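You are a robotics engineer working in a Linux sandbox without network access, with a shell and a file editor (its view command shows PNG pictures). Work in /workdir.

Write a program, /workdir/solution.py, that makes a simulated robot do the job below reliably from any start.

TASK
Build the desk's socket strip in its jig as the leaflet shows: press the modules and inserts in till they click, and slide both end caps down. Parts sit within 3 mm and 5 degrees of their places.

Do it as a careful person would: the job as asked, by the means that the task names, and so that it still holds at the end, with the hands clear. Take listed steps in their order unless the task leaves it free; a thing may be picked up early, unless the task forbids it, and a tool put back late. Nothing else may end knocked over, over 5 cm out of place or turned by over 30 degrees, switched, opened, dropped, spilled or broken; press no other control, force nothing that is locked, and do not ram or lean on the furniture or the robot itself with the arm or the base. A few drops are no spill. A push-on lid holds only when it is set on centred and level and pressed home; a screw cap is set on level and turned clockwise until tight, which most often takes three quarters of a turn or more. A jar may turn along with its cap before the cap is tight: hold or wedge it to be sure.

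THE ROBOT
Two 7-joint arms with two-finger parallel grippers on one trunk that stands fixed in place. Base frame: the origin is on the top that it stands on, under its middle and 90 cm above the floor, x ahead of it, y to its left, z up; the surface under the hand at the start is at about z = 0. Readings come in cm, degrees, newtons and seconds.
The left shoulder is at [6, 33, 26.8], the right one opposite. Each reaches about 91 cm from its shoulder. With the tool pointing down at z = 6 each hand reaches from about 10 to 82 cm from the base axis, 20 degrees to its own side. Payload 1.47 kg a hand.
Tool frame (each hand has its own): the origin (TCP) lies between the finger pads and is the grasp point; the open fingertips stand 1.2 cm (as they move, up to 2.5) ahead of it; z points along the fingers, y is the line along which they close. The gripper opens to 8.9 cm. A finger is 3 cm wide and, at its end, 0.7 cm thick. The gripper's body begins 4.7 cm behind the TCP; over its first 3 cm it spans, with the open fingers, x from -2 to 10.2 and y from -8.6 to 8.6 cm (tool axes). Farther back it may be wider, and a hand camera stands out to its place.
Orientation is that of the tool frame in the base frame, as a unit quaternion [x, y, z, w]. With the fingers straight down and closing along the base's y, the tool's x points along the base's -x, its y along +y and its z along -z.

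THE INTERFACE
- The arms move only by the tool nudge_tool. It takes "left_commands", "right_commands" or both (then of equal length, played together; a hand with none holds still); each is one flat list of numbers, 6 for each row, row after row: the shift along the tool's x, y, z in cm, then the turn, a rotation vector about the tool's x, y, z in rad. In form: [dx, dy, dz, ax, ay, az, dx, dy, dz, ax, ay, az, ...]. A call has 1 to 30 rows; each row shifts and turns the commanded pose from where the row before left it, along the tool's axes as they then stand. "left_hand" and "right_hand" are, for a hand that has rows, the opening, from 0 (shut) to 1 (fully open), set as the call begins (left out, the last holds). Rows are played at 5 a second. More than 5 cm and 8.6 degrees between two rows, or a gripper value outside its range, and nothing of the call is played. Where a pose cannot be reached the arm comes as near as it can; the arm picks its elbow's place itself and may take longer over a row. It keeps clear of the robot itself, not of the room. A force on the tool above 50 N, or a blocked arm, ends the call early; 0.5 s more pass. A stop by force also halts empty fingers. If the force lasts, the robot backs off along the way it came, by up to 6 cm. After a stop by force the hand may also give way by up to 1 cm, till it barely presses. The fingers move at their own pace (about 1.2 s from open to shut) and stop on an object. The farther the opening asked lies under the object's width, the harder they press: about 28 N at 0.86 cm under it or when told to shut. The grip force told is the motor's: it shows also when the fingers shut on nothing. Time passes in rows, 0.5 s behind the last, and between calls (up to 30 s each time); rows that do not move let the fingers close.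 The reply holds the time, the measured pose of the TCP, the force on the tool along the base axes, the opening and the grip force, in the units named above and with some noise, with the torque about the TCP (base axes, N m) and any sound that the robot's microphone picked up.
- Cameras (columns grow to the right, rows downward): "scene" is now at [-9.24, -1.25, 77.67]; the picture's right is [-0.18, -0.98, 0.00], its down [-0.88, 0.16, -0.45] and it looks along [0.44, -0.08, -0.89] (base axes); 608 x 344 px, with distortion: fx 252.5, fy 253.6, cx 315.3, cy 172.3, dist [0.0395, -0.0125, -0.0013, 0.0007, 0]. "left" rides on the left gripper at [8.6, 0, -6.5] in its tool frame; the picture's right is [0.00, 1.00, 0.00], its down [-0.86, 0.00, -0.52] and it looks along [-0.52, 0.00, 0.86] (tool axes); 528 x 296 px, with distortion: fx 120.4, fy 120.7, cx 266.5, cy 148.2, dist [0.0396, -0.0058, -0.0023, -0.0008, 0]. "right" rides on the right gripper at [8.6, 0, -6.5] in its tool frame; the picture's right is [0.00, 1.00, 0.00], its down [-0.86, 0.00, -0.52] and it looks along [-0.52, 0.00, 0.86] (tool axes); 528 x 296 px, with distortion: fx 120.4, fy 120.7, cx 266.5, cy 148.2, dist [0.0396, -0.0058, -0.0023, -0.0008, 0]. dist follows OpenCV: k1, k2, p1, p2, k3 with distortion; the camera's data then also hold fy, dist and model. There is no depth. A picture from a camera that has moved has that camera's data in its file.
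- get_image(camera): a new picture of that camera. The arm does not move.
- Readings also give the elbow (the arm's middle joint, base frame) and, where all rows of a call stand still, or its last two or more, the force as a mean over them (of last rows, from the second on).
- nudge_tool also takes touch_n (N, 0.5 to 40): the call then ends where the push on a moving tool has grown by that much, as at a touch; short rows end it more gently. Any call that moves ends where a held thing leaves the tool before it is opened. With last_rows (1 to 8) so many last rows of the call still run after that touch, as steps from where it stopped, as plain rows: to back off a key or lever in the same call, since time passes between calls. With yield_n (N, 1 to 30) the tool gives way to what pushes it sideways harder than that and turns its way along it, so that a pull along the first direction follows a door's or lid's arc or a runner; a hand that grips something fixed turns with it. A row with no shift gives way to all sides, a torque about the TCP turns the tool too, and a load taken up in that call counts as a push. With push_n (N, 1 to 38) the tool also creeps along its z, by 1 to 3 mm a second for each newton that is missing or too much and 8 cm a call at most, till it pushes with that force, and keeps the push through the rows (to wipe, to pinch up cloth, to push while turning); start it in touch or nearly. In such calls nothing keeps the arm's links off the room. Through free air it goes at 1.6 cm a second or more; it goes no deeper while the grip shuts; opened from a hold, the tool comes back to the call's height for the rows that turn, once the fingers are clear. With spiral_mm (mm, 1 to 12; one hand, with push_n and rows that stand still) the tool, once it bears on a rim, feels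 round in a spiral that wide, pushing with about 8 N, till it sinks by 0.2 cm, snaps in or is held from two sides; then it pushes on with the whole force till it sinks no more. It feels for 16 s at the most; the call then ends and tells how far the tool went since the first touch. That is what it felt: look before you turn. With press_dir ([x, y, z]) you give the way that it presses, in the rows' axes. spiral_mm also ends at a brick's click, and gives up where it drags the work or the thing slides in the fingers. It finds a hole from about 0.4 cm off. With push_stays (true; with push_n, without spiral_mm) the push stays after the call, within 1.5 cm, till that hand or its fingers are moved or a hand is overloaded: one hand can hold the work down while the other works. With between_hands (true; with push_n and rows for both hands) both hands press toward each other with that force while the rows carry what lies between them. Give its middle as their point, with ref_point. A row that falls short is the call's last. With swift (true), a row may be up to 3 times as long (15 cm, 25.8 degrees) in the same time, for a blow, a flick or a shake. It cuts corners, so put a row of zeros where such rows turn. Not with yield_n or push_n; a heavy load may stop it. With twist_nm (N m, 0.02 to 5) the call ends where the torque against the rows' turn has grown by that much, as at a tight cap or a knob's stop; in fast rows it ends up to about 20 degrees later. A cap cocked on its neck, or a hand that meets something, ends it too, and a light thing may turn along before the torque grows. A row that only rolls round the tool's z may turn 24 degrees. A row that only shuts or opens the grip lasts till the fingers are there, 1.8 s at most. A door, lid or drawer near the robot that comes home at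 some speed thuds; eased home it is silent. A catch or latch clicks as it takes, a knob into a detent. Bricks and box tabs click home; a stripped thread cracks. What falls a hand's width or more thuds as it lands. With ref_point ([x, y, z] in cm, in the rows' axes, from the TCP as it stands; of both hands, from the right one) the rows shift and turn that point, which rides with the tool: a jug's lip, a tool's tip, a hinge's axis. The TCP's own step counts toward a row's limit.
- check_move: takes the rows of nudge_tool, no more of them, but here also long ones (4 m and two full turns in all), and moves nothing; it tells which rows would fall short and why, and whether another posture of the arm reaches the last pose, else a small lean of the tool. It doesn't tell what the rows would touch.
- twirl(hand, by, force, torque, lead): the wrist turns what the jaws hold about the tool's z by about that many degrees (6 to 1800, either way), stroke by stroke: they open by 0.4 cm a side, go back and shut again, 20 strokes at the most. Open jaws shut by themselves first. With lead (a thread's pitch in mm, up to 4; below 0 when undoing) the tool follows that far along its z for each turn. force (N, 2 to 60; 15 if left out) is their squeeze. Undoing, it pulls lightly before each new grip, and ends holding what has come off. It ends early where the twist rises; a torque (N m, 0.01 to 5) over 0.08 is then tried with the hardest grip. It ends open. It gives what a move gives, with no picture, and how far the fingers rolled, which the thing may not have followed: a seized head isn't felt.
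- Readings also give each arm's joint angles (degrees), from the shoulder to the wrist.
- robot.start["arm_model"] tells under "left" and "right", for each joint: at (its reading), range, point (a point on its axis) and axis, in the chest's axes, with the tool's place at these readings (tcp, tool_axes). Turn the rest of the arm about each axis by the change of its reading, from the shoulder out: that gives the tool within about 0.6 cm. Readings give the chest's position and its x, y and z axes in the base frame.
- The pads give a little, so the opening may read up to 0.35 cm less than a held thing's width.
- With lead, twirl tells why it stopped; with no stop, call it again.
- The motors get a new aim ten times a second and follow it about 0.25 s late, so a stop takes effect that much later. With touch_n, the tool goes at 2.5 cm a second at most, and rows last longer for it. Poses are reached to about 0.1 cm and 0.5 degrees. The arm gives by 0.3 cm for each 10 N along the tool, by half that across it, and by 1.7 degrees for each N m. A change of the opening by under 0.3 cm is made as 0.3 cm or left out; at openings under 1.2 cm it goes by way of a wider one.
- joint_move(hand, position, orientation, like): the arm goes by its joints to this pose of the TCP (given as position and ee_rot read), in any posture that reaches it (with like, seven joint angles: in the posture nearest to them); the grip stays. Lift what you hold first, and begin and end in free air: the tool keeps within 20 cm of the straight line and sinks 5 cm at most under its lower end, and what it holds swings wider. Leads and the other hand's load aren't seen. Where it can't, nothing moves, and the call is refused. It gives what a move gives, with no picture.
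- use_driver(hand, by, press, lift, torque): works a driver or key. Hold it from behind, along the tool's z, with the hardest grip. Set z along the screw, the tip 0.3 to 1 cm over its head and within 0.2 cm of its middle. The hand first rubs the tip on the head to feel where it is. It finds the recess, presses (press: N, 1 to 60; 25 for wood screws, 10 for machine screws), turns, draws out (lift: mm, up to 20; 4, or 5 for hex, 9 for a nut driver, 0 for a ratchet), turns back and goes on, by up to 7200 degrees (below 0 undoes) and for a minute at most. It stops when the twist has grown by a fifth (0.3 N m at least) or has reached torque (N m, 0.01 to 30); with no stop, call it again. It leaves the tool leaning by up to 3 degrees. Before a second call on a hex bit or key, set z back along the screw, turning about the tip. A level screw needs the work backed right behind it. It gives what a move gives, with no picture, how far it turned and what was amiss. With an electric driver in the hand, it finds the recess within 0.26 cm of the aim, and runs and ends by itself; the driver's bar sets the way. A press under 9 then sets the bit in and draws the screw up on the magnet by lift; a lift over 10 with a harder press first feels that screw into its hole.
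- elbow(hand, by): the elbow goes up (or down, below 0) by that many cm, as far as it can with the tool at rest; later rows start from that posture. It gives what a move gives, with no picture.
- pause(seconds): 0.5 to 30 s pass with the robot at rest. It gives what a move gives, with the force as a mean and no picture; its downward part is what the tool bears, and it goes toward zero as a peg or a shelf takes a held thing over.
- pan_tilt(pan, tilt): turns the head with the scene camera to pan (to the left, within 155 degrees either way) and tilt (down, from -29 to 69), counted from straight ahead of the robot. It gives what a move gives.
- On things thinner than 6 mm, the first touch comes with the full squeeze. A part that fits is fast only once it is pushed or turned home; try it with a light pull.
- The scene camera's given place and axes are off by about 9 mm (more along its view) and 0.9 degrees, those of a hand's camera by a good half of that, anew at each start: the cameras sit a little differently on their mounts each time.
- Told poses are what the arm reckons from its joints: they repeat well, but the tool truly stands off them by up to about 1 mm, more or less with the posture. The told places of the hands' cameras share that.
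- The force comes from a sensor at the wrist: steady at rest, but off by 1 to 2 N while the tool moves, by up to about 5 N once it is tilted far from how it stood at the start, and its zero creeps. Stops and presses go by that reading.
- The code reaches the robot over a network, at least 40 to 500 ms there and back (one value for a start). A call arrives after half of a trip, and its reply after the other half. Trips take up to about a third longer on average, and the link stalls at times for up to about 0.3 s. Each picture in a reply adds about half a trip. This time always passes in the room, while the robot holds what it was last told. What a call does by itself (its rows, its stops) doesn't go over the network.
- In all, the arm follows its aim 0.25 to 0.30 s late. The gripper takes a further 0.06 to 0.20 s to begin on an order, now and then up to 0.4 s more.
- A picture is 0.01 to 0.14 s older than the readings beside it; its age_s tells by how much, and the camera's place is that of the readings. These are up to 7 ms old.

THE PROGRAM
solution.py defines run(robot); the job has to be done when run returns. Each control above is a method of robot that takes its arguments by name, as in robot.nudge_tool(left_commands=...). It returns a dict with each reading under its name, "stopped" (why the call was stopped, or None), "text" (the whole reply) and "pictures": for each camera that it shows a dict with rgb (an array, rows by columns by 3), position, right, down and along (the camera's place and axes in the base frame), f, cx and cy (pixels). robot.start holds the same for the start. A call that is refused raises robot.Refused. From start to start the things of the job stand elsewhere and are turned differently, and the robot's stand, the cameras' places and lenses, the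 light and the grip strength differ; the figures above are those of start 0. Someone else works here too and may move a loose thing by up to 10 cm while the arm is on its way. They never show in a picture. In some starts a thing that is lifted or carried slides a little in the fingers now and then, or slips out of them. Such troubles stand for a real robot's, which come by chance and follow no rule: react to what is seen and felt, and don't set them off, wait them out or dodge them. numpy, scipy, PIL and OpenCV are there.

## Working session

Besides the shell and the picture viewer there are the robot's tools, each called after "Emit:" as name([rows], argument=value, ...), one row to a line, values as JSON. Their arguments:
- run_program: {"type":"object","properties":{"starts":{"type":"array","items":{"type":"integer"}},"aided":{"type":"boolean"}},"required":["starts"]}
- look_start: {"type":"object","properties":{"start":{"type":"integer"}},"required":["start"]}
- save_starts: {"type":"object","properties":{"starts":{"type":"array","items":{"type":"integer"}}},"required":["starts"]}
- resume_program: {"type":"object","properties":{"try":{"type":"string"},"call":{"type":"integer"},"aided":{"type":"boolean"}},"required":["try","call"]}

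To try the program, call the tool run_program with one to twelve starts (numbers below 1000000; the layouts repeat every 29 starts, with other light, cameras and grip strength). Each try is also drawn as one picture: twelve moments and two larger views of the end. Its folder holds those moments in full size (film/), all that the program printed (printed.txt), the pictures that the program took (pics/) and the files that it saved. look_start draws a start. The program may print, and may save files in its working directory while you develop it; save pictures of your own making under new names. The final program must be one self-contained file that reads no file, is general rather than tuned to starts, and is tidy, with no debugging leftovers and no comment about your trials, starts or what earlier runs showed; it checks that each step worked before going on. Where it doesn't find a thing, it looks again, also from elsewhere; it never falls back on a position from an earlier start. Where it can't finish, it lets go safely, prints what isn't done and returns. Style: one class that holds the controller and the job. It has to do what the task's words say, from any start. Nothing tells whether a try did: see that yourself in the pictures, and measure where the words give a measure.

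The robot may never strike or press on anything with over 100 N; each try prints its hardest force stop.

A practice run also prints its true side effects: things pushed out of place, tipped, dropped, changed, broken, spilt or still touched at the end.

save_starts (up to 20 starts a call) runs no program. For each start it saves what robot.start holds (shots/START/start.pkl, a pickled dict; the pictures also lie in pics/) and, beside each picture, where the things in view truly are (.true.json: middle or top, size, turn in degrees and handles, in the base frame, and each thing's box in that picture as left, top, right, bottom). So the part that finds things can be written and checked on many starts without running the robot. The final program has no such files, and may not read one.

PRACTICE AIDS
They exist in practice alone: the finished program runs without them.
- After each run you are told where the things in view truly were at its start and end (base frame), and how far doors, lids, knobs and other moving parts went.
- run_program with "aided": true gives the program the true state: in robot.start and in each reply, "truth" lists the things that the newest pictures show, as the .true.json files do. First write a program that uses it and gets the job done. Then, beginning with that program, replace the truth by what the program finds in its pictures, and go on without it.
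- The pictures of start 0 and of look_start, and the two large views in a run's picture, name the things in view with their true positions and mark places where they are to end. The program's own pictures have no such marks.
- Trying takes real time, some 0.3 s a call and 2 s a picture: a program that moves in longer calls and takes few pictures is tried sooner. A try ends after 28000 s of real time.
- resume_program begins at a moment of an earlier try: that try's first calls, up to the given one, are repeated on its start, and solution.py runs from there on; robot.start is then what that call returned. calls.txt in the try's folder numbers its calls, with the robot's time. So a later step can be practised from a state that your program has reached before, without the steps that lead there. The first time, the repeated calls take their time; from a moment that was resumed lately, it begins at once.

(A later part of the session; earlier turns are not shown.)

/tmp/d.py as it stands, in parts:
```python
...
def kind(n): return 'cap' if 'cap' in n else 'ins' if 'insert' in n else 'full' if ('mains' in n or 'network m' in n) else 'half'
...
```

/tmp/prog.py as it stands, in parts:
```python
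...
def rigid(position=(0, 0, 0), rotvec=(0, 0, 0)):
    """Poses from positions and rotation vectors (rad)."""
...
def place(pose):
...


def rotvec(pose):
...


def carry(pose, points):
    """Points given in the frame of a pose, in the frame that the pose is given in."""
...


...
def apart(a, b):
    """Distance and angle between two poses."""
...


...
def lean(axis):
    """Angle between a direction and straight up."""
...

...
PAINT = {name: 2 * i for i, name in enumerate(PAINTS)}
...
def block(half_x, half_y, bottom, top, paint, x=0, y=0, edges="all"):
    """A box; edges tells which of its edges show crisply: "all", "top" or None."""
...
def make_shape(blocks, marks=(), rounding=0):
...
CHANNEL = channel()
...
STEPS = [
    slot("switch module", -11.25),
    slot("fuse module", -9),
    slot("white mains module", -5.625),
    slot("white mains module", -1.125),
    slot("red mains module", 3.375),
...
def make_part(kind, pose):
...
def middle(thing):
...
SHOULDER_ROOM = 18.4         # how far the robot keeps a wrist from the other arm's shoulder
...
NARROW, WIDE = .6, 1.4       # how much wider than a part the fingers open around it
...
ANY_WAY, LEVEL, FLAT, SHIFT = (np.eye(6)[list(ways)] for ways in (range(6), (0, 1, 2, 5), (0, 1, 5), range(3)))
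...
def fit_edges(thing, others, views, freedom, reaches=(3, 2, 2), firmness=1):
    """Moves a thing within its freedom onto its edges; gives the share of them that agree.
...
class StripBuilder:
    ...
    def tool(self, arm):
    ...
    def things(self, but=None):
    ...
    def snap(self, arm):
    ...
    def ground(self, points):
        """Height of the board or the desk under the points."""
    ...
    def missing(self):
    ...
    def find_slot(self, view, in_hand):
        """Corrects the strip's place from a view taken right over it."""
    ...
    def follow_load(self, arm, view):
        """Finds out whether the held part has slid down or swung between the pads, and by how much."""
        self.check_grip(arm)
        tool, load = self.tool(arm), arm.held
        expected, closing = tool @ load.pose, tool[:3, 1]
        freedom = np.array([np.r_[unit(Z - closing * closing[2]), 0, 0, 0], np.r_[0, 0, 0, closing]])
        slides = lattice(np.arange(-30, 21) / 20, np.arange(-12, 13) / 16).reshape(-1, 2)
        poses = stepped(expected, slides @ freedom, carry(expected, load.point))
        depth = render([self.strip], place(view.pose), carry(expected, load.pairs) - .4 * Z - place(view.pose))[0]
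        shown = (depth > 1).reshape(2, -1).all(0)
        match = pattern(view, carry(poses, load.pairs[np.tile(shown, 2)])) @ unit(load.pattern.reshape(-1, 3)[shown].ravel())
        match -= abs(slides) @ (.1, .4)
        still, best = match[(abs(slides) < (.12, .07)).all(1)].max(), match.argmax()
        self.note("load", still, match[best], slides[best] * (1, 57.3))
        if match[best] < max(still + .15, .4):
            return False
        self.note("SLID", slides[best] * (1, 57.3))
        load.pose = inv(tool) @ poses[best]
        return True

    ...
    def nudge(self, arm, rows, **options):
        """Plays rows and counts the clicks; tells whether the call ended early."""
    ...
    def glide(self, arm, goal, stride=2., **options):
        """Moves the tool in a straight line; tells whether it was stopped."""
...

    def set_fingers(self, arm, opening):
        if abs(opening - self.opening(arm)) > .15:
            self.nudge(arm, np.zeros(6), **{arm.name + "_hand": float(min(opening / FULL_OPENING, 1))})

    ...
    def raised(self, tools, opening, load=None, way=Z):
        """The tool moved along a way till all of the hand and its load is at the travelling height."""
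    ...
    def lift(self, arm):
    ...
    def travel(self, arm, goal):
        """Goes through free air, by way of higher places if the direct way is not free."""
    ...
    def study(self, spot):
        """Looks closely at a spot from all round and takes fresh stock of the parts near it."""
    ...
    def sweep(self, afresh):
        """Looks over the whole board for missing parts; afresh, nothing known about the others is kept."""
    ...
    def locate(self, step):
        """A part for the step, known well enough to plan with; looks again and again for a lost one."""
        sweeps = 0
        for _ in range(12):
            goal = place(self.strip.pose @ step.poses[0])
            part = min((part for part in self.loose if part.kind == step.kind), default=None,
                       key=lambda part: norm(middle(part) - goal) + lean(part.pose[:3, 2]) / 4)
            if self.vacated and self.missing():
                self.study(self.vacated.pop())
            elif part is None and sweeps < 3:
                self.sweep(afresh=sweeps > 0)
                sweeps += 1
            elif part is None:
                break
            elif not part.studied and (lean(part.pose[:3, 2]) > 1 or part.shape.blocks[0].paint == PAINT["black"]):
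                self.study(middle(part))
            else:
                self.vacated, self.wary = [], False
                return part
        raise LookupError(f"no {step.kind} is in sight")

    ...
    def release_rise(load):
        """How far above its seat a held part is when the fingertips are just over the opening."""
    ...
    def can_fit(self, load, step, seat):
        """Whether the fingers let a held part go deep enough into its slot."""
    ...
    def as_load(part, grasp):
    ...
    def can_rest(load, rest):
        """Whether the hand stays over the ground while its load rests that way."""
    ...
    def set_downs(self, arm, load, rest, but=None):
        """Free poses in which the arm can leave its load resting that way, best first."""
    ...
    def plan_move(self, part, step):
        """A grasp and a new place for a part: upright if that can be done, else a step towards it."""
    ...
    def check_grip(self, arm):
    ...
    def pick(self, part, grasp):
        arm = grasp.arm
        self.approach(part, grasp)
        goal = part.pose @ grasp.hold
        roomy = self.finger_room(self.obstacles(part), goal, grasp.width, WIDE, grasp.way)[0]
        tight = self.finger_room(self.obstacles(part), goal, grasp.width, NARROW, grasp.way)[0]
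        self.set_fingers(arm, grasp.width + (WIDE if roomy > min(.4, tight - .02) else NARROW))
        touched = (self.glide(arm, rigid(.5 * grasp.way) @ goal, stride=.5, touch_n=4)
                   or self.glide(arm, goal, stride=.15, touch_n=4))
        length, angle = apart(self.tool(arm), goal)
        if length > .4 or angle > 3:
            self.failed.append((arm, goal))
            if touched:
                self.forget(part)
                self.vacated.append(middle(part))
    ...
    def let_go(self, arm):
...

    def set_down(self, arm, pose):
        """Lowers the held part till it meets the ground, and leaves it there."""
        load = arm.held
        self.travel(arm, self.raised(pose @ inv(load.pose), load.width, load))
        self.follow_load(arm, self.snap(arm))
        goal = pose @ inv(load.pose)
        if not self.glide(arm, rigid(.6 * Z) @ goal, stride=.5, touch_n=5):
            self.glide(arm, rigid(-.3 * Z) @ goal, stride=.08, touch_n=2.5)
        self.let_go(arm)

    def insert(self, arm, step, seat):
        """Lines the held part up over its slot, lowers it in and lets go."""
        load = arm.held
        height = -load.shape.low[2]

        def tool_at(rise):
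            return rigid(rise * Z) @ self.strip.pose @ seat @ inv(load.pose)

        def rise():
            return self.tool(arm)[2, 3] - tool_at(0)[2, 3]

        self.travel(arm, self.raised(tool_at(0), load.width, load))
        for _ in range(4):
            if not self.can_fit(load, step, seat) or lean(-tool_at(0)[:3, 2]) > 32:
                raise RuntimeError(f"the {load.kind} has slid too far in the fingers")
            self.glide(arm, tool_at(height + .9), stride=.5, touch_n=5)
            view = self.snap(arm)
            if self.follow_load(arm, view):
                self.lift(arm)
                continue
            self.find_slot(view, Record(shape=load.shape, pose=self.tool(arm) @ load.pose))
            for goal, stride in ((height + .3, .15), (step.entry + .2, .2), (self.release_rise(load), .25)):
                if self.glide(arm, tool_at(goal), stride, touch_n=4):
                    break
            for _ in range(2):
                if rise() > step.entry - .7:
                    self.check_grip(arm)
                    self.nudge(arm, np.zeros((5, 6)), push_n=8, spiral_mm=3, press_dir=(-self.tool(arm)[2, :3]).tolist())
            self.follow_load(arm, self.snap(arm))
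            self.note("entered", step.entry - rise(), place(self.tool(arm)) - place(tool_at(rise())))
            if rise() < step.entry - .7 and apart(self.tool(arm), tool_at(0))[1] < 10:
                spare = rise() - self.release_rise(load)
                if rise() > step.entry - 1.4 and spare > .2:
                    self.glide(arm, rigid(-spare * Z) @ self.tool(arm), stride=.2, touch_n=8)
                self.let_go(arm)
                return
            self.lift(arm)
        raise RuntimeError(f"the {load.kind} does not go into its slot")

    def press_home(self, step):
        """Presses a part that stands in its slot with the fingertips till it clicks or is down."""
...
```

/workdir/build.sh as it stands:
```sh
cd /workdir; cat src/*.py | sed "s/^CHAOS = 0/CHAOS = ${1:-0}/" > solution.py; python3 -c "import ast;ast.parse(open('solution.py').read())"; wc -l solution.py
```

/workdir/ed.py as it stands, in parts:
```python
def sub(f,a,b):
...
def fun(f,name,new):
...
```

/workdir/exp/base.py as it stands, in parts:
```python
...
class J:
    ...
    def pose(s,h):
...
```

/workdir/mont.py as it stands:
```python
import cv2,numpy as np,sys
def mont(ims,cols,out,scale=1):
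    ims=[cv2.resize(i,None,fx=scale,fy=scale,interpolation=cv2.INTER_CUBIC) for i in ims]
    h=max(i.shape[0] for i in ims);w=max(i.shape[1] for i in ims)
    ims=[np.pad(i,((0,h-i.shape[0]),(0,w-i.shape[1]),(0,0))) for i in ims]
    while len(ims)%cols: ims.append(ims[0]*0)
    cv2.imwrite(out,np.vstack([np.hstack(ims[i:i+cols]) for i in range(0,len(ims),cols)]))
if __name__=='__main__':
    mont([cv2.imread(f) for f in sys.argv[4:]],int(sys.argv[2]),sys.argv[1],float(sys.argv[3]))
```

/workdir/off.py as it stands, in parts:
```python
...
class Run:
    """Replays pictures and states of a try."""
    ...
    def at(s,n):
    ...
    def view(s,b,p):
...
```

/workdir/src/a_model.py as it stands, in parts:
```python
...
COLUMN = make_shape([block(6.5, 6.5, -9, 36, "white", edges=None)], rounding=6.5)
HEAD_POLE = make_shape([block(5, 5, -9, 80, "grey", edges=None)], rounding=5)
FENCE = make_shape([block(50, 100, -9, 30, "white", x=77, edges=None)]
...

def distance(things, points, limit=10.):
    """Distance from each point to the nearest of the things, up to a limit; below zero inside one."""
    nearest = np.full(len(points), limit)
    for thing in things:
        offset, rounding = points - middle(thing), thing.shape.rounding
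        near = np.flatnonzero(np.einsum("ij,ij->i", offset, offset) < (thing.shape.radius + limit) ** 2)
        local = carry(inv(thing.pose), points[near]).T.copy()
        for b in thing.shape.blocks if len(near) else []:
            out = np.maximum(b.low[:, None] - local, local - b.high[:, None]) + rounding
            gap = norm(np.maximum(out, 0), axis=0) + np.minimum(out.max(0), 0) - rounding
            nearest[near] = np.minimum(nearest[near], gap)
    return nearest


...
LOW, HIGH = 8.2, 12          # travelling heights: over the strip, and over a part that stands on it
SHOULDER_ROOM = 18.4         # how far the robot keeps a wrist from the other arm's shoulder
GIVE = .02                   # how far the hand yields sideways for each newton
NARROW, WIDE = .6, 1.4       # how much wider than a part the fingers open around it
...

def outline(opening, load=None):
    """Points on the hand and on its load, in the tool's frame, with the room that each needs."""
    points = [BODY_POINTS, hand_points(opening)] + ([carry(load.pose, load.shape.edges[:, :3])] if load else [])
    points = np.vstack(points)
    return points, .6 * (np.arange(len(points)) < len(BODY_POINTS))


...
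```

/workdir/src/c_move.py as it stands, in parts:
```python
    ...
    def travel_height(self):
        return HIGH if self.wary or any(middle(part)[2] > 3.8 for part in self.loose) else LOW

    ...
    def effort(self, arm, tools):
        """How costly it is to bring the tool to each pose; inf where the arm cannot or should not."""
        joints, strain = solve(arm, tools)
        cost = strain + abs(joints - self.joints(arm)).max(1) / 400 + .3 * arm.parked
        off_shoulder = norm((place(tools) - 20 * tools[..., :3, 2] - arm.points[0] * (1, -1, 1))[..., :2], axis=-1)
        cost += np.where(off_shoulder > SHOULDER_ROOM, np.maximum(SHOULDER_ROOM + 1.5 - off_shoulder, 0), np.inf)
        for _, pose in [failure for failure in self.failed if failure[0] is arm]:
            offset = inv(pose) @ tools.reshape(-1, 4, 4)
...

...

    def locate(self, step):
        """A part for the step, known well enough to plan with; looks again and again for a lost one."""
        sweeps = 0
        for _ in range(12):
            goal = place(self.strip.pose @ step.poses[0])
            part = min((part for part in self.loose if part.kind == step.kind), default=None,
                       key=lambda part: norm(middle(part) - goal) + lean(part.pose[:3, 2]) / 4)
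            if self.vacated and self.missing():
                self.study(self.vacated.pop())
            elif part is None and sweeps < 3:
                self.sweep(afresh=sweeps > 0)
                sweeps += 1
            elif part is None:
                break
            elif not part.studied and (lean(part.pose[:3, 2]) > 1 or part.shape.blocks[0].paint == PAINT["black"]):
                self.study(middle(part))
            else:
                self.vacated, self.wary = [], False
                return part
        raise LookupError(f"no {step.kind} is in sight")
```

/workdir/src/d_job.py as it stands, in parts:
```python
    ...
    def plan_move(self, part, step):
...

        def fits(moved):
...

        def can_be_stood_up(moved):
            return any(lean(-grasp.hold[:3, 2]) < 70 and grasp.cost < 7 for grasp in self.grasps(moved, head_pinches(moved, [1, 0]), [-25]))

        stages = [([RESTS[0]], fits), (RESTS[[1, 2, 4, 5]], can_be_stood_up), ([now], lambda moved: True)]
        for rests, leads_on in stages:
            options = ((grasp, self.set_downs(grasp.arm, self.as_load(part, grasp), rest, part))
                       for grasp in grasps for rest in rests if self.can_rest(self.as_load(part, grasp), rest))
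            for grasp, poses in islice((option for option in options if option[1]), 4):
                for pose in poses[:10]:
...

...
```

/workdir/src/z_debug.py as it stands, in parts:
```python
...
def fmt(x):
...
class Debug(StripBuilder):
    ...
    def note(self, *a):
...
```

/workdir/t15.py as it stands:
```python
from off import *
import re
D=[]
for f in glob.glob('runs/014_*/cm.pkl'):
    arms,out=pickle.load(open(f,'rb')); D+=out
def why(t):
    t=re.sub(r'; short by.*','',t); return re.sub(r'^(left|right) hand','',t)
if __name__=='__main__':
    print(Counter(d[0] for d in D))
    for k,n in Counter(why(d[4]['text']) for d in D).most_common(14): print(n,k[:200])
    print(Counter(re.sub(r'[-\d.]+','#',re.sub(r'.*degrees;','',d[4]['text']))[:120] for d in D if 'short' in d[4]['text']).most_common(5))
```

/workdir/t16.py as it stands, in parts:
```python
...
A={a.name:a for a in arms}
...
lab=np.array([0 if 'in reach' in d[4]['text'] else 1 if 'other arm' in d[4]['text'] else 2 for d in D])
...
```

```bash
cd /workdir && cat > e5.py <<'E'
from ed import *
sub('a','''SHOULDER_ROOM = 18.4         # how far the robot keeps a wrist from the other arm's shoulder\n''','')
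sub('a','''HEAD_POLE = make_shape([block(5, 5, -9, 80, "grey", edges=None)], rounding=5)''','''HEAD_POLE = make_shape([block(5, 5, -9, top, "grey", x, edges=None) for x, top in ((0, 13), (-4, 80))], rounding=5)''')
sub('a','def outline(opening, load=None):','''def leeway(arm, tools):
    """How much farther the hand is from the shoulders and the head's pole than the robot insists on."""
    own, other, pole = arm.points[0], arm.points[0] * (1, -1, 1), np.zeros(3)
    rules = [(other, -22 * Z, 17.6), (other, -6 * Z, 14.5), (own, -2 * Z, 12.3), (pole, -6 * Z, 8.5),
             (pole, 8 * X - 12 * Z, 4.5)]
    return np.min([norm((carry(tools.reshape(-1, 4, 4), point) - post)[:, 0, :2], axis=1) - room
                   for post, point, room in rules], 0)


def outline(opening, load=None):''')
sub('c','''        off_shoulder = norm((place(tools) - 20 * tools[..., :3, 2] - arm.points[0] * (1, -1, 1))[..., :2], axis=-1)
        cost += np.where(off_shoulder > SHOULDER_ROOM, np.maximum(SHOULDER_ROOM + 1.5 - off_shoulder, 0), np.inf)
''','''        cost += np.interp(leeway(arm, tools), (0, 1.2, 3.5), (3.5, 1.2, 0), left=np.inf)
''')
sub('d','''        for rests, leads_on in stages:
            options = ((grasp, self.set_downs(grasp.arm, self.as_load(part, grasp), rest, part))
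                       for grasp in grasps for rest in rests if self.can_rest(self.as_load(part, grasp), rest))
''','''        for limit, (rests, leads_on) in product((6.5, 12, np.inf), stages):
            options = ((grasp, self.set_downs(grasp.arm, self.as_load(part, grasp), rest, part))
                       for grasp, rest in product(grasps, rests)
                       if grasp.cost < limit and self.can_rest(self.as_load(part, grasp), rest))
''')
sub('d','grasp.cost < 7 for grasp','grasp.cost < 6 for grasp')
E
python3 e5.py; cat > t19.py <<'E'
exec(open('t16.py').read().split("loc=")[0])
m=np.array([leeway(A[d[0]],d[1])[0] for d in D]); e=[-99,-1,0,.5,1,1.5,2,3,4,99]
for a,z in zip(e,e[1:]): k=(m>=a)&(m<z); print(a,z,k.sum(),(lab[k]>0).mean().round(2),end=' | ')
R=Run('013_start136'); b=R.at(R.states[-12][0]); b.wary=False; print()
for p in b.loose:
    if middle(p)[0]<13:
        st=[s for s in STEPS if s.kind==p.kind][-1]
        for k in range(3):
            pl=b.plan_move(p,st); g=pl.grasp; print(p.kind,fmt(pl),leeway(g.arm,p.pose@g.hold)); b.failed.append((g.arm,p.pose@g.hold))
E
python3 t19.py | sed -E 's/ +/ /g'; grep -h "^move" runs/01[0-3]*/log.txt | sed -E 's/\[[^]]*\] yaw [-0-9.]*//; s/g\/a.*sh [0-9.]*//; s/\/0.0.* up/ up/; s/ +/ /g' | grep -E "insert|charging|fuse|switch" | awk '{print $2,$5,$10,$NF}' | sort | tr '\n' ';'
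```

```text
-99 -1 473 0.98 | -1 0 81 0.78 | 0 0.5 48 0.56 | 0.5 1 60 0.33 | 1 1.5 55 0.27 | 1.5 2 61 0.18 | 2 3 153 0.05 | 3 4 142 0.01 | 4 99 1383 0.0 | 
end cap right axis 1 cost 5.8/0.0 tip [ 0.14 -0. -1.91] z [-0.71 -0. -0.71] to [38.51 13.85 5.32] up [0. 0. 1.] [6.03]
end cap left axis 1 cost 3.6/0.0 tip [-0.31 0. 0.25] z [-0.91 0. 0.42] to [36.11 6.63 2.14] up [1. 0. 0.] [3.98]
end cap right axis 1 cost 4.7/0.0 tip [-0.31 0. 0.25] z [-0.91 0. 0.42] to [38.76 8.85 2.14] up [1. 0. 0.] [6.32]
white mains module left axis 0 cost 5.8/0.0 tip [ 0. -0.55 -1.68] z [ 0. -0.42 -0.91] to [36.5 8.85 4.95] up [0. 0. 1.] [4.98]
white mains module left axis 0 cost 1.5/0.0 tip [-0. -1.3 -0.5] z [-0. -1. 0.] to [36.5 6.78 3.25] up [0. 1. 0.] [6.36]
white mains module left axis 0 cost 1.5/0.0 tip [ 0. -1.3 -0.5] z [ 0. -1. 0.] to [37.84 10.44 3.25] up [0. 1. 0.] [6.36]
charging 105 8.3 0.];charging 179 1.9 0.];charging 80 3.3 0.];charging 86 1.9 1.];charging 86 2.1 1.];charging 88 4.0 1.];charging 88 4.3 1.];charging 89 3.1 1.];fuse 140 2.0 0.];fuse 43 1.3 1.];fuse 51 2.6 1.];fuse 86 3.1 1.];fuse 88 3.7 1.];fuse 89 3.4 0.];network 51 6.2 1.];network 84 4.8 1.];network 85 3.9 0.];network 85 5.1 1.];network 85 5.6 1.];network 85 6.8 0.];network 85 6.9 0.];network 85 8.8 0.];network 86 5.4 1.];network 86 5.6 1.];network 86 6.0 0.];network 87 2.1 0.];network 87 5.2 1.];network 87 5.7 0.];network 87 6.2 1.];network 88 5.5 1.];switch 79 2.9 1.];switch 84 3.2 1.];switch 88 2.2 0.];switch 88 5.3 1.];switch 89 4.5 1.];switch 90 4.1 1.];
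```

```bash
cd /workdir && cat > t20.py <<'E'
from off import *
for d in sorted(glob.glob('runs/01[023]_*')):
    if 'built' not in open(d+'/printed.txt').read(): continue
    R=Run(d[5:]); b=R.at(10**6); b.loose=[]; V=[R.view(b,p) for p in R.pics if 'inspect' in p['tag']]
    parts=[make_part(s.kind,b.strip.pose@s.poses[0]) for s in STEPS]; scene=[*b.things(b.strip),Record(shape=CHANNEL,pose=b.strip.pose),*parts]; o=[]
    for p in parts:
        q=make_part(p.kind,p.pose); sh=fit_edges(q,[t for t in scene if t is not p],V,FLAT,(2,2)); o.append((sh,apart(p.pose,q.pose)[0]))
    o=np.array(o); print(d[5:],len(V),'mod',o[:9,0].min().round(2),o[:9,1].max().round(2),'caps',o[9:].ravel())
E
python3 t20.py | sed -E 's/ +/ /g'
```

```text
010_start12 2 mod 0.77 0.15 caps [0.8 0.21 0.84 0.15]
010_start16 2 mod 0.73 0.06 caps [0.73 0.05 0.73 0.06]
010_start2 2 mod 0.64 0.14 caps [0.75 0.15 0.7 0.11]
010_start22 2 mod 0.68 0.11 caps [0.7 0.15 0.77 0.06]
010_start3 2 mod 0.81 0.11 caps [0.81 0.1 0.86 0.04]
010_start5 2 mod 0.66 0.22 caps [0.83 0.19 0.65 0.15]
012_start116 2 mod 0.75 0.05 caps [0.79 0.06 0.73 0.03]
012_start117 2 mod 0.69 0.09 caps [0.75 0.07 0.84 0.09]
012_start120 2 mod 0.71 0.07 caps [0.88 0.09 0.85 0.1 ]
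012_start122 2 mod 0.75 0.05 caps [0.8 0.05 0.78 0.02]
012_start123 2 mod 0.62 0.27 caps [0.76 0.15 0.53 0.32]
012_start124 2 mod 0.73 0.08 caps [0.71 0.1 0.75 0.05]
012_start125 2 mod 0.82 0.06 caps [0.8 0.02 0.73 0.05]
012_start126 2 mod 0.76 0.16 caps [0.84 0.09 0.75 0.05]
012_start127 2 mod 0.72 0.14 caps [0.67 0.11 0.82 0.05]
012_start129 2 mod 0.71 0.11 caps [0.76 0.09 0.83 0.01]
012_start130 2 mod 0.8 0.09 caps [0.81 0.03 0.79 0.14]
012_start131 2 mod 0.79 0.06 caps [0.79 0.05 0.72 0.07]
013_start137 2 mod 0.7 0.22 caps [0.76 0.13 0.66 0.15]
013_start139 2 mod 0.73 0.09 caps [0.77 0.08 0.6 0.02]
013_start140 2 mod 0.71 0.07 caps [0.58 0.37 0.63 0.14]
013_start141 2 mod 0.83 0.07 caps [0.82 0.1 0.87 0.01]
013_start143 2 mod 0.82 0.11 caps [0.9 0.11 0.79 0.05]
013_start144 2 mod 0.71 0.08 caps [0.72 0.08 0.83 0.03]
```

```bash
cd /workdir && cat > e6.py <<'E'
from ed import *
sub('d','''        self.set_fingers(arm, grasp.width + (WIDE if roomy''','''        self.check_reach(arm, goal)
        self.set_fingers(arm, grasp.width + (WIDE if roomy''')
sub('c','    def set_fingers(self','''    def check_reach(self, arm, goal):
        """Asks the robot whether it would go straight to a pose."""
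        move = inv(self.tool(arm)) @ goal
        reply = self.robot.check_move(**{arm.name + "_commands": np.r_[place(move), rotvec(move)].tolist()})
        if "fall short" in reply["text"]:
            self.failed.append((arm, goal))
            raise RuntimeError("the arm would meet the robot itself")

    def set_fingers(self''')
fun('d','set_down','''
    def set_down(self, arm, pose):
        """Lowers the held part till it meets the ground, and leaves it there."""
        goal = pose @ inv(arm.held.pose)
        self.travel(arm, self.raised(goal, arm.held.width, arm.held))
        if not self.glide(arm, rigid(1.2 * Z) @ goal, stride=.5, touch_n=5):
            self.glide(arm, rigid(-1.2 * Z) @ goal, stride=.08, touch_n=2.5)
        self.let_go(arm)
''')
fun('d','insert','''
    def insert(self, arm, step, seat):
        """Lines the held part up over its slot, lowers it in and lets go."""
        load = arm.held
        height = -load.shape.low[2]

        def tool_at(rise):
            return rigid(rise * Z) @ self.strip.pose @ seat @ inv(load.pose)

        def rise():
            return self.tool(arm)[2, 3] - tool_at(0)[2, 3]

        self.travel(arm, self.raised(tool_at(0), load.width, load))
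        for _ in range(3):
            if not self.can_fit(load, step, seat) or lean(-tool_at(0)[:3, 2]) > 32:
                raise RuntimeError(f"the {load.kind} has slid too far in the fingers")
            self.glide(arm, tool_at(height + .9), stride=.5, touch_n=5)
            view = self.snap(arm)
            if self.follow_load(arm, view):
                self.lift(arm)
                continue
            self.find_slot(view, Record(shape=load.shape, pose=self.tool(arm) @ load.pose))
            for goal, stride in ((height + .3, .15), (step.entry + .2, .2), (self.release_rise(load), .25)):
                if self.glide(arm, tool_at(goal), stride, touch_n=4):
                    break
            for _ in range(2):
                if rise() > step.entry - .7:
                    self.check_grip(arm)
                    down = -self.tool(arm)[2, :3]
                    self.nudge(arm, np.zeros((5, 6)), push_n=8, spiral_mm=3, press_dir=down.tolist())
            self.follow_load(arm, self.snap(arm))
            self.note("entered", step.entry - rise(), place(self.tool(arm)) - place(tool_at(rise())))
            aside, askew = apart(self.tool(arm), tool_at(rise()))
            if rise() < step.entry - .7 and aside < .6 and askew < 10:
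                spare = rise() - self.release_rise(load)
                if rise() > step.entry - 1.4 and spare > .2:
                    self.glide(arm, rigid(-spare * Z) @ self.tool(arm), stride=.2, touch_n=8)
                if step.clicks or self.is_in_groove(arm):
                    self.let_go(arm)
                    return
            self.lift(arm)
        raise RuntimeError(f"the {load.kind} does not go into its slot")

    def is_in_groove(self, arm):
        """Whether the channel keeps the held end cap from shifting sideways."""
        start = self.tool(arm)
        caught = self.glide(arm, rigid(.6 * self.strip.pose[:3, 1]) @ start, stride=.04, touch_n=3)
        self.note("groove", caught, apart(start, self.tool(arm))[0])
        self.glide(arm, start)
        return caught
''')
sub('b','''        match -= abs(slides) @ (.1, .4)
''','''        match -= abs(slides) @ (.1, .3) + .15 * (slides[:, 1] != 0)
''')
sub('d','for _ in range(12):\n            try','for _ in range(20):\n            try')
E
python3 e6.py; cat > t21.py <<'E'
from off import *
import re
rows=[]
for d in sys.argv[1:]:
    R=Run(d); L=open(R.d+'/log.txt').read().split('\n'); S=dict(R.states)
    for p in R.pics:
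        if 'insert' not in p['tag'][-2:] or p['n'] not in S: continue
        i=[k for k,l in enumerate(L) if l.startswith(f"  .{p['n']} pic")][0]; t=[l for l in L[i+1:i+4] if l.startswith('truth')]
        if not t: continue
        a=[np.array(x.split(),float) for x in re.findall(r'\[([^]]*)\]',t[0])]; true=a[0]+a[1]
        b=R.at(p['n']); v=R.view(b,p); log=[]; b.note=lambda *a:log.append(a); h=v.arm.held
        m0=carry(b.tool(v.arm),middle(h)); s=b.follow_load(v.arm,v); m1=carry(b.tool(v.arm),middle(h)); rows.append(s)
        if s or abs(true-m0)[2]>.3: print(d[4:],p['n'],h.kind[:9],'z',m0[2].round(1),'true',true-m0,'est',m1-m0,*map(fmt,log[0][1:]))
print(len(rows))
E
export OMP_NUM_THREADS=1 OPENBLAS_NUM_THREADS=1; python3 t21.py $(cd runs; ls -d 012_*) > /tmp/a.txt & python3 t21.py $(cd runs; ls -d 013_*) > /tmp/b.txt; wait; cat /tmp/a.txt /tmp/b.txt | sed -E 's/ +/ /g'
```

```text
start116 118 fuse modu z 8.6 true [-0.02 -0.03 -0.65] est [ 0. 0. -0.4] 0.10 0.75 [-0.4 0. ]
267
start137 307 white mai z 10.7 true [ 0.02 -0.03 -0.66] est [-0. -0. -0.45] 0.07 0.85 [-0.45 0. ]
start137 445 white mai z 8.3 true [ 0.03 -0.07 -0.55] est [ 0. -0. -0.4] 0.25 0.82 [-0.4 0. ]
start139 674 network i z 5.7 true [ 0.01 -0.04 -0.44] est [-0. 0. -0.35] 0.65 0.85 [-0.35 0. ]
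start140 344 charging z 8.4 true [ 0.02 0.01 -0.44] est [-0. 0. -0.45] 0.13 0.72 [-0.45 0. ]
start140 550 end cap z 8.6 true [ 0.02 0.09 -0.31] est [-0. -0.22 -0.29] 0.15 0.47 [-0.3 -7.16]
168
```

```bash
cd /workdir && bash build.sh; grep -h -B3 "not as wide" runs/013_*/log.txt | grep "_hand': 0.0" | sed -E 's/ +/ /g' | cut -c1-110; awk '/\.307 pic/{f=1} f' runs/013_start137/log.txt | grep -v " pic " | sed -E 's/ +/ /g; s/stopped in row [0-9]* \([a-z]* hand\): //; s/the force on the tool changed.*/T/' | cut -c1-175 | sed -n '5,17p'
```

```text
1654 solution.py
 .855 t1477.0 nudge r [44.96, 2.04, 4.22] F[0.1, -0.6, -0.1] w0.0/22.9 {'right_hand': 0.0} 
 .980 t1668.3 nudge l [34.07, 16.73, 4.57] F[-0.5, 0.3, 0.9] w1.73/27.9 {'left_hand': 0.0} 
 .430 t713.5 nudge l [35.5, 12.46, 4.35] F[-0.3, 0.3, 0.7] w0.0/20.5 {'left_hand': 0.0} 
 .309 t642.4 nudge l [26.52, 0.76, 13.27] F[0.2, 0.0, 0.9] w4.88/27.8 {'touch_n': 5} T
load 0.89 0.89 [0. 0.]
truth white mains module [26.52 0.77 10.21] yaw 90.2 lean 0 [-0.02 0.03 -0.21] 90.00 0 
strip 0.68 [26.55 -4.98 4.44]
 .311 t644.3 nudge l [26.53, 0.75, 13.27] F[0.1, 0.1, 0.9] w4.88/27.7 {'touch_n': 4} T
 .312 t661.5 nudge l [26.21, 0.68, 13.26] F[1.0, -2.3, 7.5] w4.88/27.7 {'push_n': 8, 'spiral_mm': 3} ['the left tool went since the first touch: [-0.32, 0.0, 0.0]']
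 .313 t678.3 nudge l [25.96, 0.64, 13.26] F[0.5, -2.5, 7.3] w4.88/27.6 {'push_n': 8, 'spiral_mm': 3} ['the left tool went since the first touch: [-0.25, -0.06, 0.0]']
load 0.87 0.87 [-0.05 0. ]
truth white mains module [25.96 0.62 10.2 ] yaw 89.4 lean 1 [ 0.04 -0.02 -0.2 ] 89.00 0 
entered -3.63 [-0.58 -0. 0. ]
 .315 t681.1 nudge l [25.77, 0.95, 16.75] F[0.1, 0.0, -0.1] w4.88/28.1 {'touch_n': 18} 
SETBACK the white mains module does not go into its slot
 .316 t681.9 nudge l [25.76, 0.95, 16.72] F[0.2, 0.1, 0.0] w4.88/27.6 {'left_hand': 0.0} 
```

```bash
cd /workdir && cat > e7.py <<'E'
from ed import *
sub('a','def distance(things','''def is_perched(part):
    """Whether a part is too high to be resting on the ground."""
    return middle(part)[2] > 3.8


def distance(things''')
sub('c','any(middle(part)[2] > 3.8 for part in self.loose)','any(map(is_perched, self.loose))')
fun('c','locate','''
    def locate(self, step):
        """A part for the step, known well enough to plan with; looks again and again for a lost one."""
        def awkwardness(part):
            way = norm(middle(part) - place(self.strip.pose @ step.poses[0]))
            return not is_perched(part), way + lean(part.pose[:3, 2]) / 4

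        sweeps = 0
        for _ in range(12):
            part = min((part for part in self.loose if part.kind == step.kind), key=awkwardness, default=None)
            if self.vacated and self.missing():
                self.study(self.vacated.pop())
            elif self.missing()[step.kind] and sweeps < (1 if part else 3):
                self.sweep(afresh=sweeps > 0)
                sweeps += 1
            elif part is None:
                break
            elif not part.studied and (lean(part.pose[:3, 2]) > 1 or part.shape.blocks[0].paint == PAINT["black"]):
                self.study(middle(part))
            else:
                self.vacated, self.wary = [], False
                return part
        raise LookupError(f"no {step.kind} is in sight")
''')
sub('d','''            for _ in range(2):
                if rise() > step.entry - .7:
''','''            if rise() > height + 1:
                raise RuntimeError(f"something is in the way of the {load.kind}")
            for _ in range(2):
                if rise() > step.entry - .7:
''')
E
python3 e7.py; bash build.sh
```

```text
1663 solution.py
```

Emit:
run_program(starts=[165,194,162,166,155,158], aided=true)

```text
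start 165: the program ran to its end; ended at 882 s after 544 calls; force stops 0; side effects: none; picture: runs/015_start165/film.png
truly, at the start (base frame, cm): channel end cap middle [19.1, 24.4, 3.1], turned 23.0 degrees; switch module middle [39.6, -0.5, 3.1], turned -28.0 degrees; fuse module middle [26.9, 24.6, 3.1], turned -110.0 degrees; white mains module middle [41.1, 13.1, 2.9], turned -81.0 degrees; white mains module middle [29.2, -10.7, 2.9], turned 176.0 degrees; red mains module middle [28.3, 17.4, 2.9], turned 92.0 degrees; charging module middle [29.8, 0.4, 2.9], turned -44.0 degrees; network module middle [28.3, -32.4, 2.6], turned 119.0 degrees; network insert middle [35.9, 22.5, 2.0], turned 156.0 degrees; network insert middle [34.4, -11.6, 2.0], turned -60.0 degrees; spray bottle trigger middle [62.8, 36.0, 22.5], turned to -0.0 degrees (shut 0.0, open 20.0); socket strip leaflet middle [57.7, -0.4, 13.3], turned -92.0 degrees; spray bottle middle [63.4, 39.6, 13.5], turned 80.0 degrees; green assembly board middle [28.5, 0.0, 1.1], turned -90.0 degrees; socket strip channel middle [21.5, 0.0, 2.6], turned -90.0 degrees; sponge middle [38.0, 46.0, 1.6]
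truly, at the end (base frame, cm): channel end cap middle [21.4, 13.8, 3.1], turned 90.0 degrees; channel end cap middle [21.5, -13.8, 3.1], turned -90.0 degrees; switch module middle [21.5, 11.3, 3.5], turned 90.0 degrees; fuse module middle [21.5, 9.0, 3.5], turned -90.0 degrees; white mains module middle [21.5, 1.2, 3.3], turned -89.0 degrees; white mains module middle [21.5, 5.7, 3.3], turned -90.0 degrees; red mains module middle [21.5, -3.3, 3.3], turned 90.0 degrees; charging module middle [21.5, -6.7, 3.3], turned -89.0 degrees; network module middle [21.5, -10.1, 3.3], turned -89.0 degrees; network insert middle [21.5, -11.2, 5.1], turned 90.0 degrees; network insert middle [21.5, -9.0, 5.1], turned -90.0 degrees; sponge middle [38.0, 46.0, 1.6]
truly, parts that move: spray bottle trigger turns from 0 (shut) to 20 (open) degrees: -0 at the start, -0 to -0 on the way, -0 at the end; left desk cable flap turns from 0 (shut) to 105 (open) degrees: -0 at the start, -0 to -0 on the way, -0 at the end
The socket strip is built.
real 1222 cpu 35

start 194: the program ran to its end; ended at 723 s after 491 calls; force stops 0; side effects: none; picture: runs/015_start194/film.png
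truly, at the start (base frame, cm): channel end cap middle [19.1, 24.4, 3.1], turned 23.0 degrees; channel end cap middle [9.6, -14.6, 1.3], turned -6.0 degrees; switch module middle [39.6, -0.5, 3.1], turned -28.0 degrees; fuse module middle [26.9, 24.6, 3.1], turned -110.0 degrees; white mains module middle [41.1, 13.1, 2.9], turned -81.0 degrees; white mains module middle [29.2, -10.7, 2.9], turned 176.0 degrees; red mains module middle [28.3, 17.4, 2.9], turned 92.0 degrees; charging module middle [29.8, 0.4, 2.9], turned -44.0 degrees; network module middle [28.3, -32.4, 2.6], turned 119.0 degrees; network insert middle [35.9, 22.5, 2.0], turned 156.0 degrees; network insert middle [34.4, -11.6, 2.0], turned -60.0 degrees; spray bottle trigger middle [62.8, 36.0, 22.5], turned to -0.0 degrees (shut 0.0, open 20.0); socket strip leaflet middle [57.7, -0.4, 13.3], turned -92.0 degrees; spray bottle middle [63.4, 39.6, 13.5], turned 80.0 degrees; green assembly board middle [28.5, 0.0, 1.1], turned -90.0 degrees; socket strip channel middle [21.5, 0.0, 2.6], turned -90.0 degrees
truly, at the end (base frame, cm): channel end cap middle [21.6, 13.8, 3.1], turned 90.0 degrees; channel end cap middle [21.6, -13.8, 3.1], turned -90.0 degrees; switch module middle [21.6, 11.2, 3.5], turned 90.0 degrees; fuse module middle [21.6, 9.0, 3.5], turned -90.0 degrees; white mains module middle [21.6, 1.1, 3.3], turned -90.0 degrees; white mains module middle [21.6, 5.6, 3.3], turned -90.0 degrees; red mains module middle [21.6, -3.4, 3.3], turned 90.0 degrees; charging module middle [21.6, -6.8, 3.3], turned -90.0 degrees; network module middle [21.6, -10.1, 3.3], turned -90.0 degrees; network insert middle [21.6, -11.2, 5.1], turned 90.0 degrees; network insert middle [21.6, -9.0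, 5.1], turned -90.0 degrees; sponge middle [38.0, 46.0, 1.6]
truly, parts that move: spray bottle trigger turns from 0 (shut) to 20 (open) degrees: -0 at the start, -0 to -0 on the way, -0 at the end; left desk cable flap turns from 0 (shut) to 105 (open) degrees: -0 at the start, -0 to -0 on the way, -0 at the end
The socket strip is built.
real 1045 cpu 31

start 162: the program ran to its end; ended at 674 s after 454 calls; force stops 0; side effects: none; picture: runs/015_start162/film.png
truly, at the start (base frame, cm): channel end cap middle [15.2, 21.6, 1.3], turned 2.0 degrees; channel end cap middle [44.6, -28.4, 3.1], turned 55.0 degrees; switch module middle [40.6, -17.8, 3.1], turned -102.0 degrees; fuse module middle [43.9, 6.4, 3.1], turned 110.0 degrees; white mains module middle [36.5, 15.3, 2.9], turned -7.0 degrees; white mains module middle [35.0, -7.3, 2.9], turned 69.0 degrees; red mains module middle [46.2, 18.3, 2.9], turned -64.0 degrees; charging module middle [44.0, -1.0, 2.9], turned -171.0 degrees; network module middle [18.5, -18.3, 2.7], turned 41.0 degrees; network insert middle [37.8, 10.0, 2.0], turned 138.0 degrees; network insert middle [41.2, -13.6, 2.0], turned 31.0 degrees; spray bottle trigger middle [64.8, 30.2, 22.5], turned to -0.0 degrees (shut 0.0, open 20.0); spray bottle middle [65.2, 33.9, 13.5], turned 84.0 degrees; green assembly board middle [33.5, 0.0, 1.1], turned -90.0 degrees; sponge middle [43.0, 46.0, 1.6]; socket strip channel middle [26.5, 0.0, 2.6], turned -90.0 degrees
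truly, at the end (base frame, cm): channel end cap middle [26.6, -13.9, 3.1], turned -90.0 degrees; channel end cap middle [26.5, 13.7, 3.1], turned 90.0 degrees; switch module middle [26.5, 11.2, 3.5], turned -90.0 degrees; fuse module middle [26.5, 8.9, 3.5], turned 90.0 degrees; white mains module middle [26.5, 5.6, 3.3], turned -89.0 degrees; white mains module middle [26.5, 1.1, 3.3], turned 91.0 degrees; red mains module middle [26.5, -3.4, 3.3], turned -90.0 degrees; charging module middle [26.5, -6.8, 3.3], turned 90.0 degrees; network module middle [26.5, -10.2, 3.3], turned 90.0 degrees; network insert middle [26.5, -11.3, 5.1], turned 90.0 degrees; network insert middle [26.5, -9.1, 5.1], turned 91.0 degrees; sponge middle [43.0, 46.0, 1.6]
truly, parts that move: spray bottle trigger turns from 0 (shut) to 20 (open) degrees: -0 at the start, -0 to -0 on the way, -0 at the end; left desk cable flap turns from 0 (shut) to 105 (open) degrees: -0 at the start, -0 to -0 on the way, -0 at the end
The socket strip is built.
real 1009 cpu 29

start 166: the program ran to its end; ended at 779 s after 493 calls; force stops 0; side effects: none; picture: runs/015_start166/film.png
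truly, at the start (base frame, cm): channel end cap middle [23.6, 19.2, 3.1], turned 3.0 degrees; channel end cap middle [21.5, -25.2, 3.1], turned 15.0 degrees; switch module middle [38.4, -5.8, 3.1], turned -76.0 degrees; fuse module middle [40.8, 3.5, 3.1], turned -163.0 degrees; white mains module middle [40.0, 10.5, 2.9], turned -90.0 degrees; white mains module middle [43.5, -15.2, 2.9], turned -4.0 degrees; red mains module middle [32.6, 19.6, 2.9], turned -26.0 degrees; charging module middle [49.6, 12.2, 1.4], turned -178.0 degrees; network module middle [41.2, -37.1, 2.7], turned -147.0 degrees; network insert middle [45.0, 2.0, 2.0], turned 53.0 degrees; network insert middle [33.6, -11.5, 2.0], turned -146.0 degrees; spray bottle trigger middle [67.0, 26.0, 22.5], turned to -0.0 degrees (shut 0.0, open 20.0); socket strip leaflet middle [62.0, -5.0, 13.3], turned -88.0 degrees; green assembly board middle [33.5, -5.0, 1.1], turned -90.0 degrees; socket strip channel middle [26.5, -5.0, 2.6], turned -90.0 degrees; spray bottle middle [67.7, 29.6, 13.5], turned 78.0 degrees
truly, at the end (base frame, cm): channel end cap middle [26.4, 8.8, 3.1], turned 90.0 degrees; channel end cap middle [26.5, -18.8, 3.1], turned -90.0 degrees; switch module middle [26.5, 6.2, 3.5], turned -90.0 degrees; fuse module middle [26.5, 4.0, 3.5], turned -90.0 degrees; white mains module middle [26.5, 0.6, 3.3], turned -90.0 degrees; white mains module middle [26.5, -3.9, 3.3], turned 90.0 degrees; red mains module middle [26.5, -8.4, 3.3], turned -90.0 degrees; charging module middle [26.5, -11.8, 3.3], turned 90.0 degrees; network module middle [26.5, -15.2, 3.3], turned -90.0 degrees; network insert middle [26.5, -16.3, 5.1], turned 90.0 degrees; network insert middle [26.5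, -14.1, 5.1], turned -89.0 degrees; sponge middle [43.0, 41.0, 1.6]
truly, parts that move: spray bottle trigger turns from 0 (shut) to 20 (open) degrees: -0 at the start, -0 to -0 on the way, -0 at the end; left desk cable flap turns from 0 (shut) to 105 (open) degrees: -0 at the start, -0 to -0 on the way, -0 at the end
The socket strip is built.
real 1103 cpu 30

start 155: the program ran to its end; ended at 810 s after 501 calls; force stops 0; side effects: none; picture: runs/015_start155/film.png
truly, at the start (base frame, cm): channel end cap middle [15.1, 12.7, 1.4], turned -85.0 degrees; channel end cap middle [45.1, -23.2, 3.1], turned -69.0 degrees; switch module middle [34.5, -12.0, 3.1], turned -90.0 degrees; fuse module middle [35.9, 21.9, 3.1], turned 36.0 degrees; white mains module middle [44.5, 20.9, 2.9], turned -113.0 degrees; white mains module middle [40.1, -6.8, 2.9], turned -173.0 degrees; red mains module middle [36.5, 29.0, 2.9], turned -90.0 degrees; charging module middle [46.6, -2.6, 2.9], turned 150.0 degrees; network module middle [18.2, -24.2, 2.6], turned 80.0 degrees; network insert middle [31.1, 29.3, 2.0], turned -92.0 degrees; network insert middle [42.5, -12.0, 2.0], turned -90.0 degrees; spray bottle trigger middle [69.4, 41.5, 22.5], turned to -0.0 degrees (shut 0.0, open 20.0); socket strip leaflet middle [62.5, -6.4, 13.3], turned -92.0 degrees; spray bottle middle [69.6, 45.1, 13.5], turned 86.0 degrees; green assembly board middle [33.5, 5.0, 1.1], turned -90.0 degrees; sponge middle [43.0, 51.0, 1.6]
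truly, at the end (base frame, cm): channel end cap middle [26.5, -8.8, 3.1], turned -90.0 degrees; channel end cap middle [26.6, 18.7, 3.1], turned 90.0 degrees; switch module middle [26.6, 16.2, 3.5], turned -90.0 degrees; fuse module middle [26.5, 14.0, 3.5], turned 90.0 degrees; white mains module middle [26.5, 10.6, 3.3], turned -90.0 degrees; white mains module middle [26.5, 6.1, 3.3], turned -91.0 degrees; red mains module middle [26.5, 1.6, 3.3], turned -90.0 degrees; charging module middle [26.5, -1.8, 3.3], turned 90.0 degrees; network module middle [26.5, -5.2, 3.3], turned 90.0 degrees; network insert middle [26.5, -6.3, 5.1], turned -90.0 degrees; network insert middle [26.5, -4.1, 5.1], turned -90.0 degrees; sponge middle [43.0, 51.0, 1.6]
truly, parts that move: spray bottle trigger turns from 0 (shut) to 20 (open) degrees: -0 at the start, -0 to -0 on the way, -0 at the end; left desk cable flap turns from 0 (shut) to 105 (open) degrees: -0 at the start, -0 to -0 on the way, -0 at the end
The socket strip is built.
real 1137 cpu 30

start 158: the program ran to its end; ended at 888 s after 621 calls; force stops 0; side effects: none; picture: runs/015_start158/film.png
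truly, at the start (base frame, cm): channel end cap middle [14.5, 25.5, 3.1], turned -71.0 degrees; channel end cap middle [19.9, -26.9, 3.1], turned -23.0 degrees; switch module middle [29.5, -17.0, 3.1], turned -90.0 degrees; fuse module middle [33.1, 5.9, 3.1], turned 172.0 degrees; white mains module middle [30.5, 14.0, 2.9], turned 51.0 degrees; white mains module middle [36.7, -5.4, 2.9], turned 39.0 degrees; red mains module middle [40.2, 18.0, 2.9], turned -35.0 degrees; charging module middle [42.0, 10.0, 2.9], turned -166.0 degrees; network module middle [27.6, -24.5, 2.9], turned 38.0 degrees; network insert middle [37.0, 6.3, 2.0], turned 70.0 degrees; network insert middle [35.1, -16.7, 2.0], turned 44.0 degrees; socket strip leaflet middle [57.5, 2.0, 13.3], turned -93.0 degrees; spray bottle trigger middle [70.2, 28.9, 22.5], turned to -0.0 degrees (shut 0.0, open 20.0); green assembly board middle [28.5, 0.0, 1.1], turned -90.0 degrees; spray bottle middle [67.4, 31.2, 13.5], turned 141.0 degrees; socket strip channel middle [21.5, 0.0, 2.6], turned -90.0 degrees
truly, at the end (base frame, cm): channel end cap middle [14.5, 25.5, 3.1], turned -71.0 degrees; channel end cap middle [19.9, -26.9, 3.1], turned -23.0 degrees; switch module middle [21.5, 11.3, 3.5], turned 90.0 degrees; fuse module middle [21.5, 9.0, 3.5], turned -90.0 degrees; white mains module middle [21.5, 5.7, 3.3], turned 90.0 degrees; white mains module middle [21.5, 1.2, 3.3], turned 90.0 degrees; red mains module middle [21.5, -3.3, 3.3], turned -90.0 degrees; charging module middle [21.6, -6.7, 3.3], turned -89.0 degrees; network module middle [21.6, -10.1, 3.3], turned -90.0 degrees; network insert middle [21.6, -11.2, 5.1], turned 88.0 degrees; network insert middle [21.6, -9.0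, 5.1], turned 90.0 degrees; sponge middle [38.0, 46.0, 1.6]
truly, parts that move: spray bottle trigger turns from 0 (shut) to 20 (open) degrees: -0 at the start, -0 to -0 on the way, -0 at the end; left desk cable flap turns from 0 (shut) to 105 (open) degrees: -0 at the start, -0 to -0 on the way, -0 at the end
Stopped: the end cap could not be fitted (a part has been moved)
Not done: end cap, end cap
real 1214 cpu 51
```

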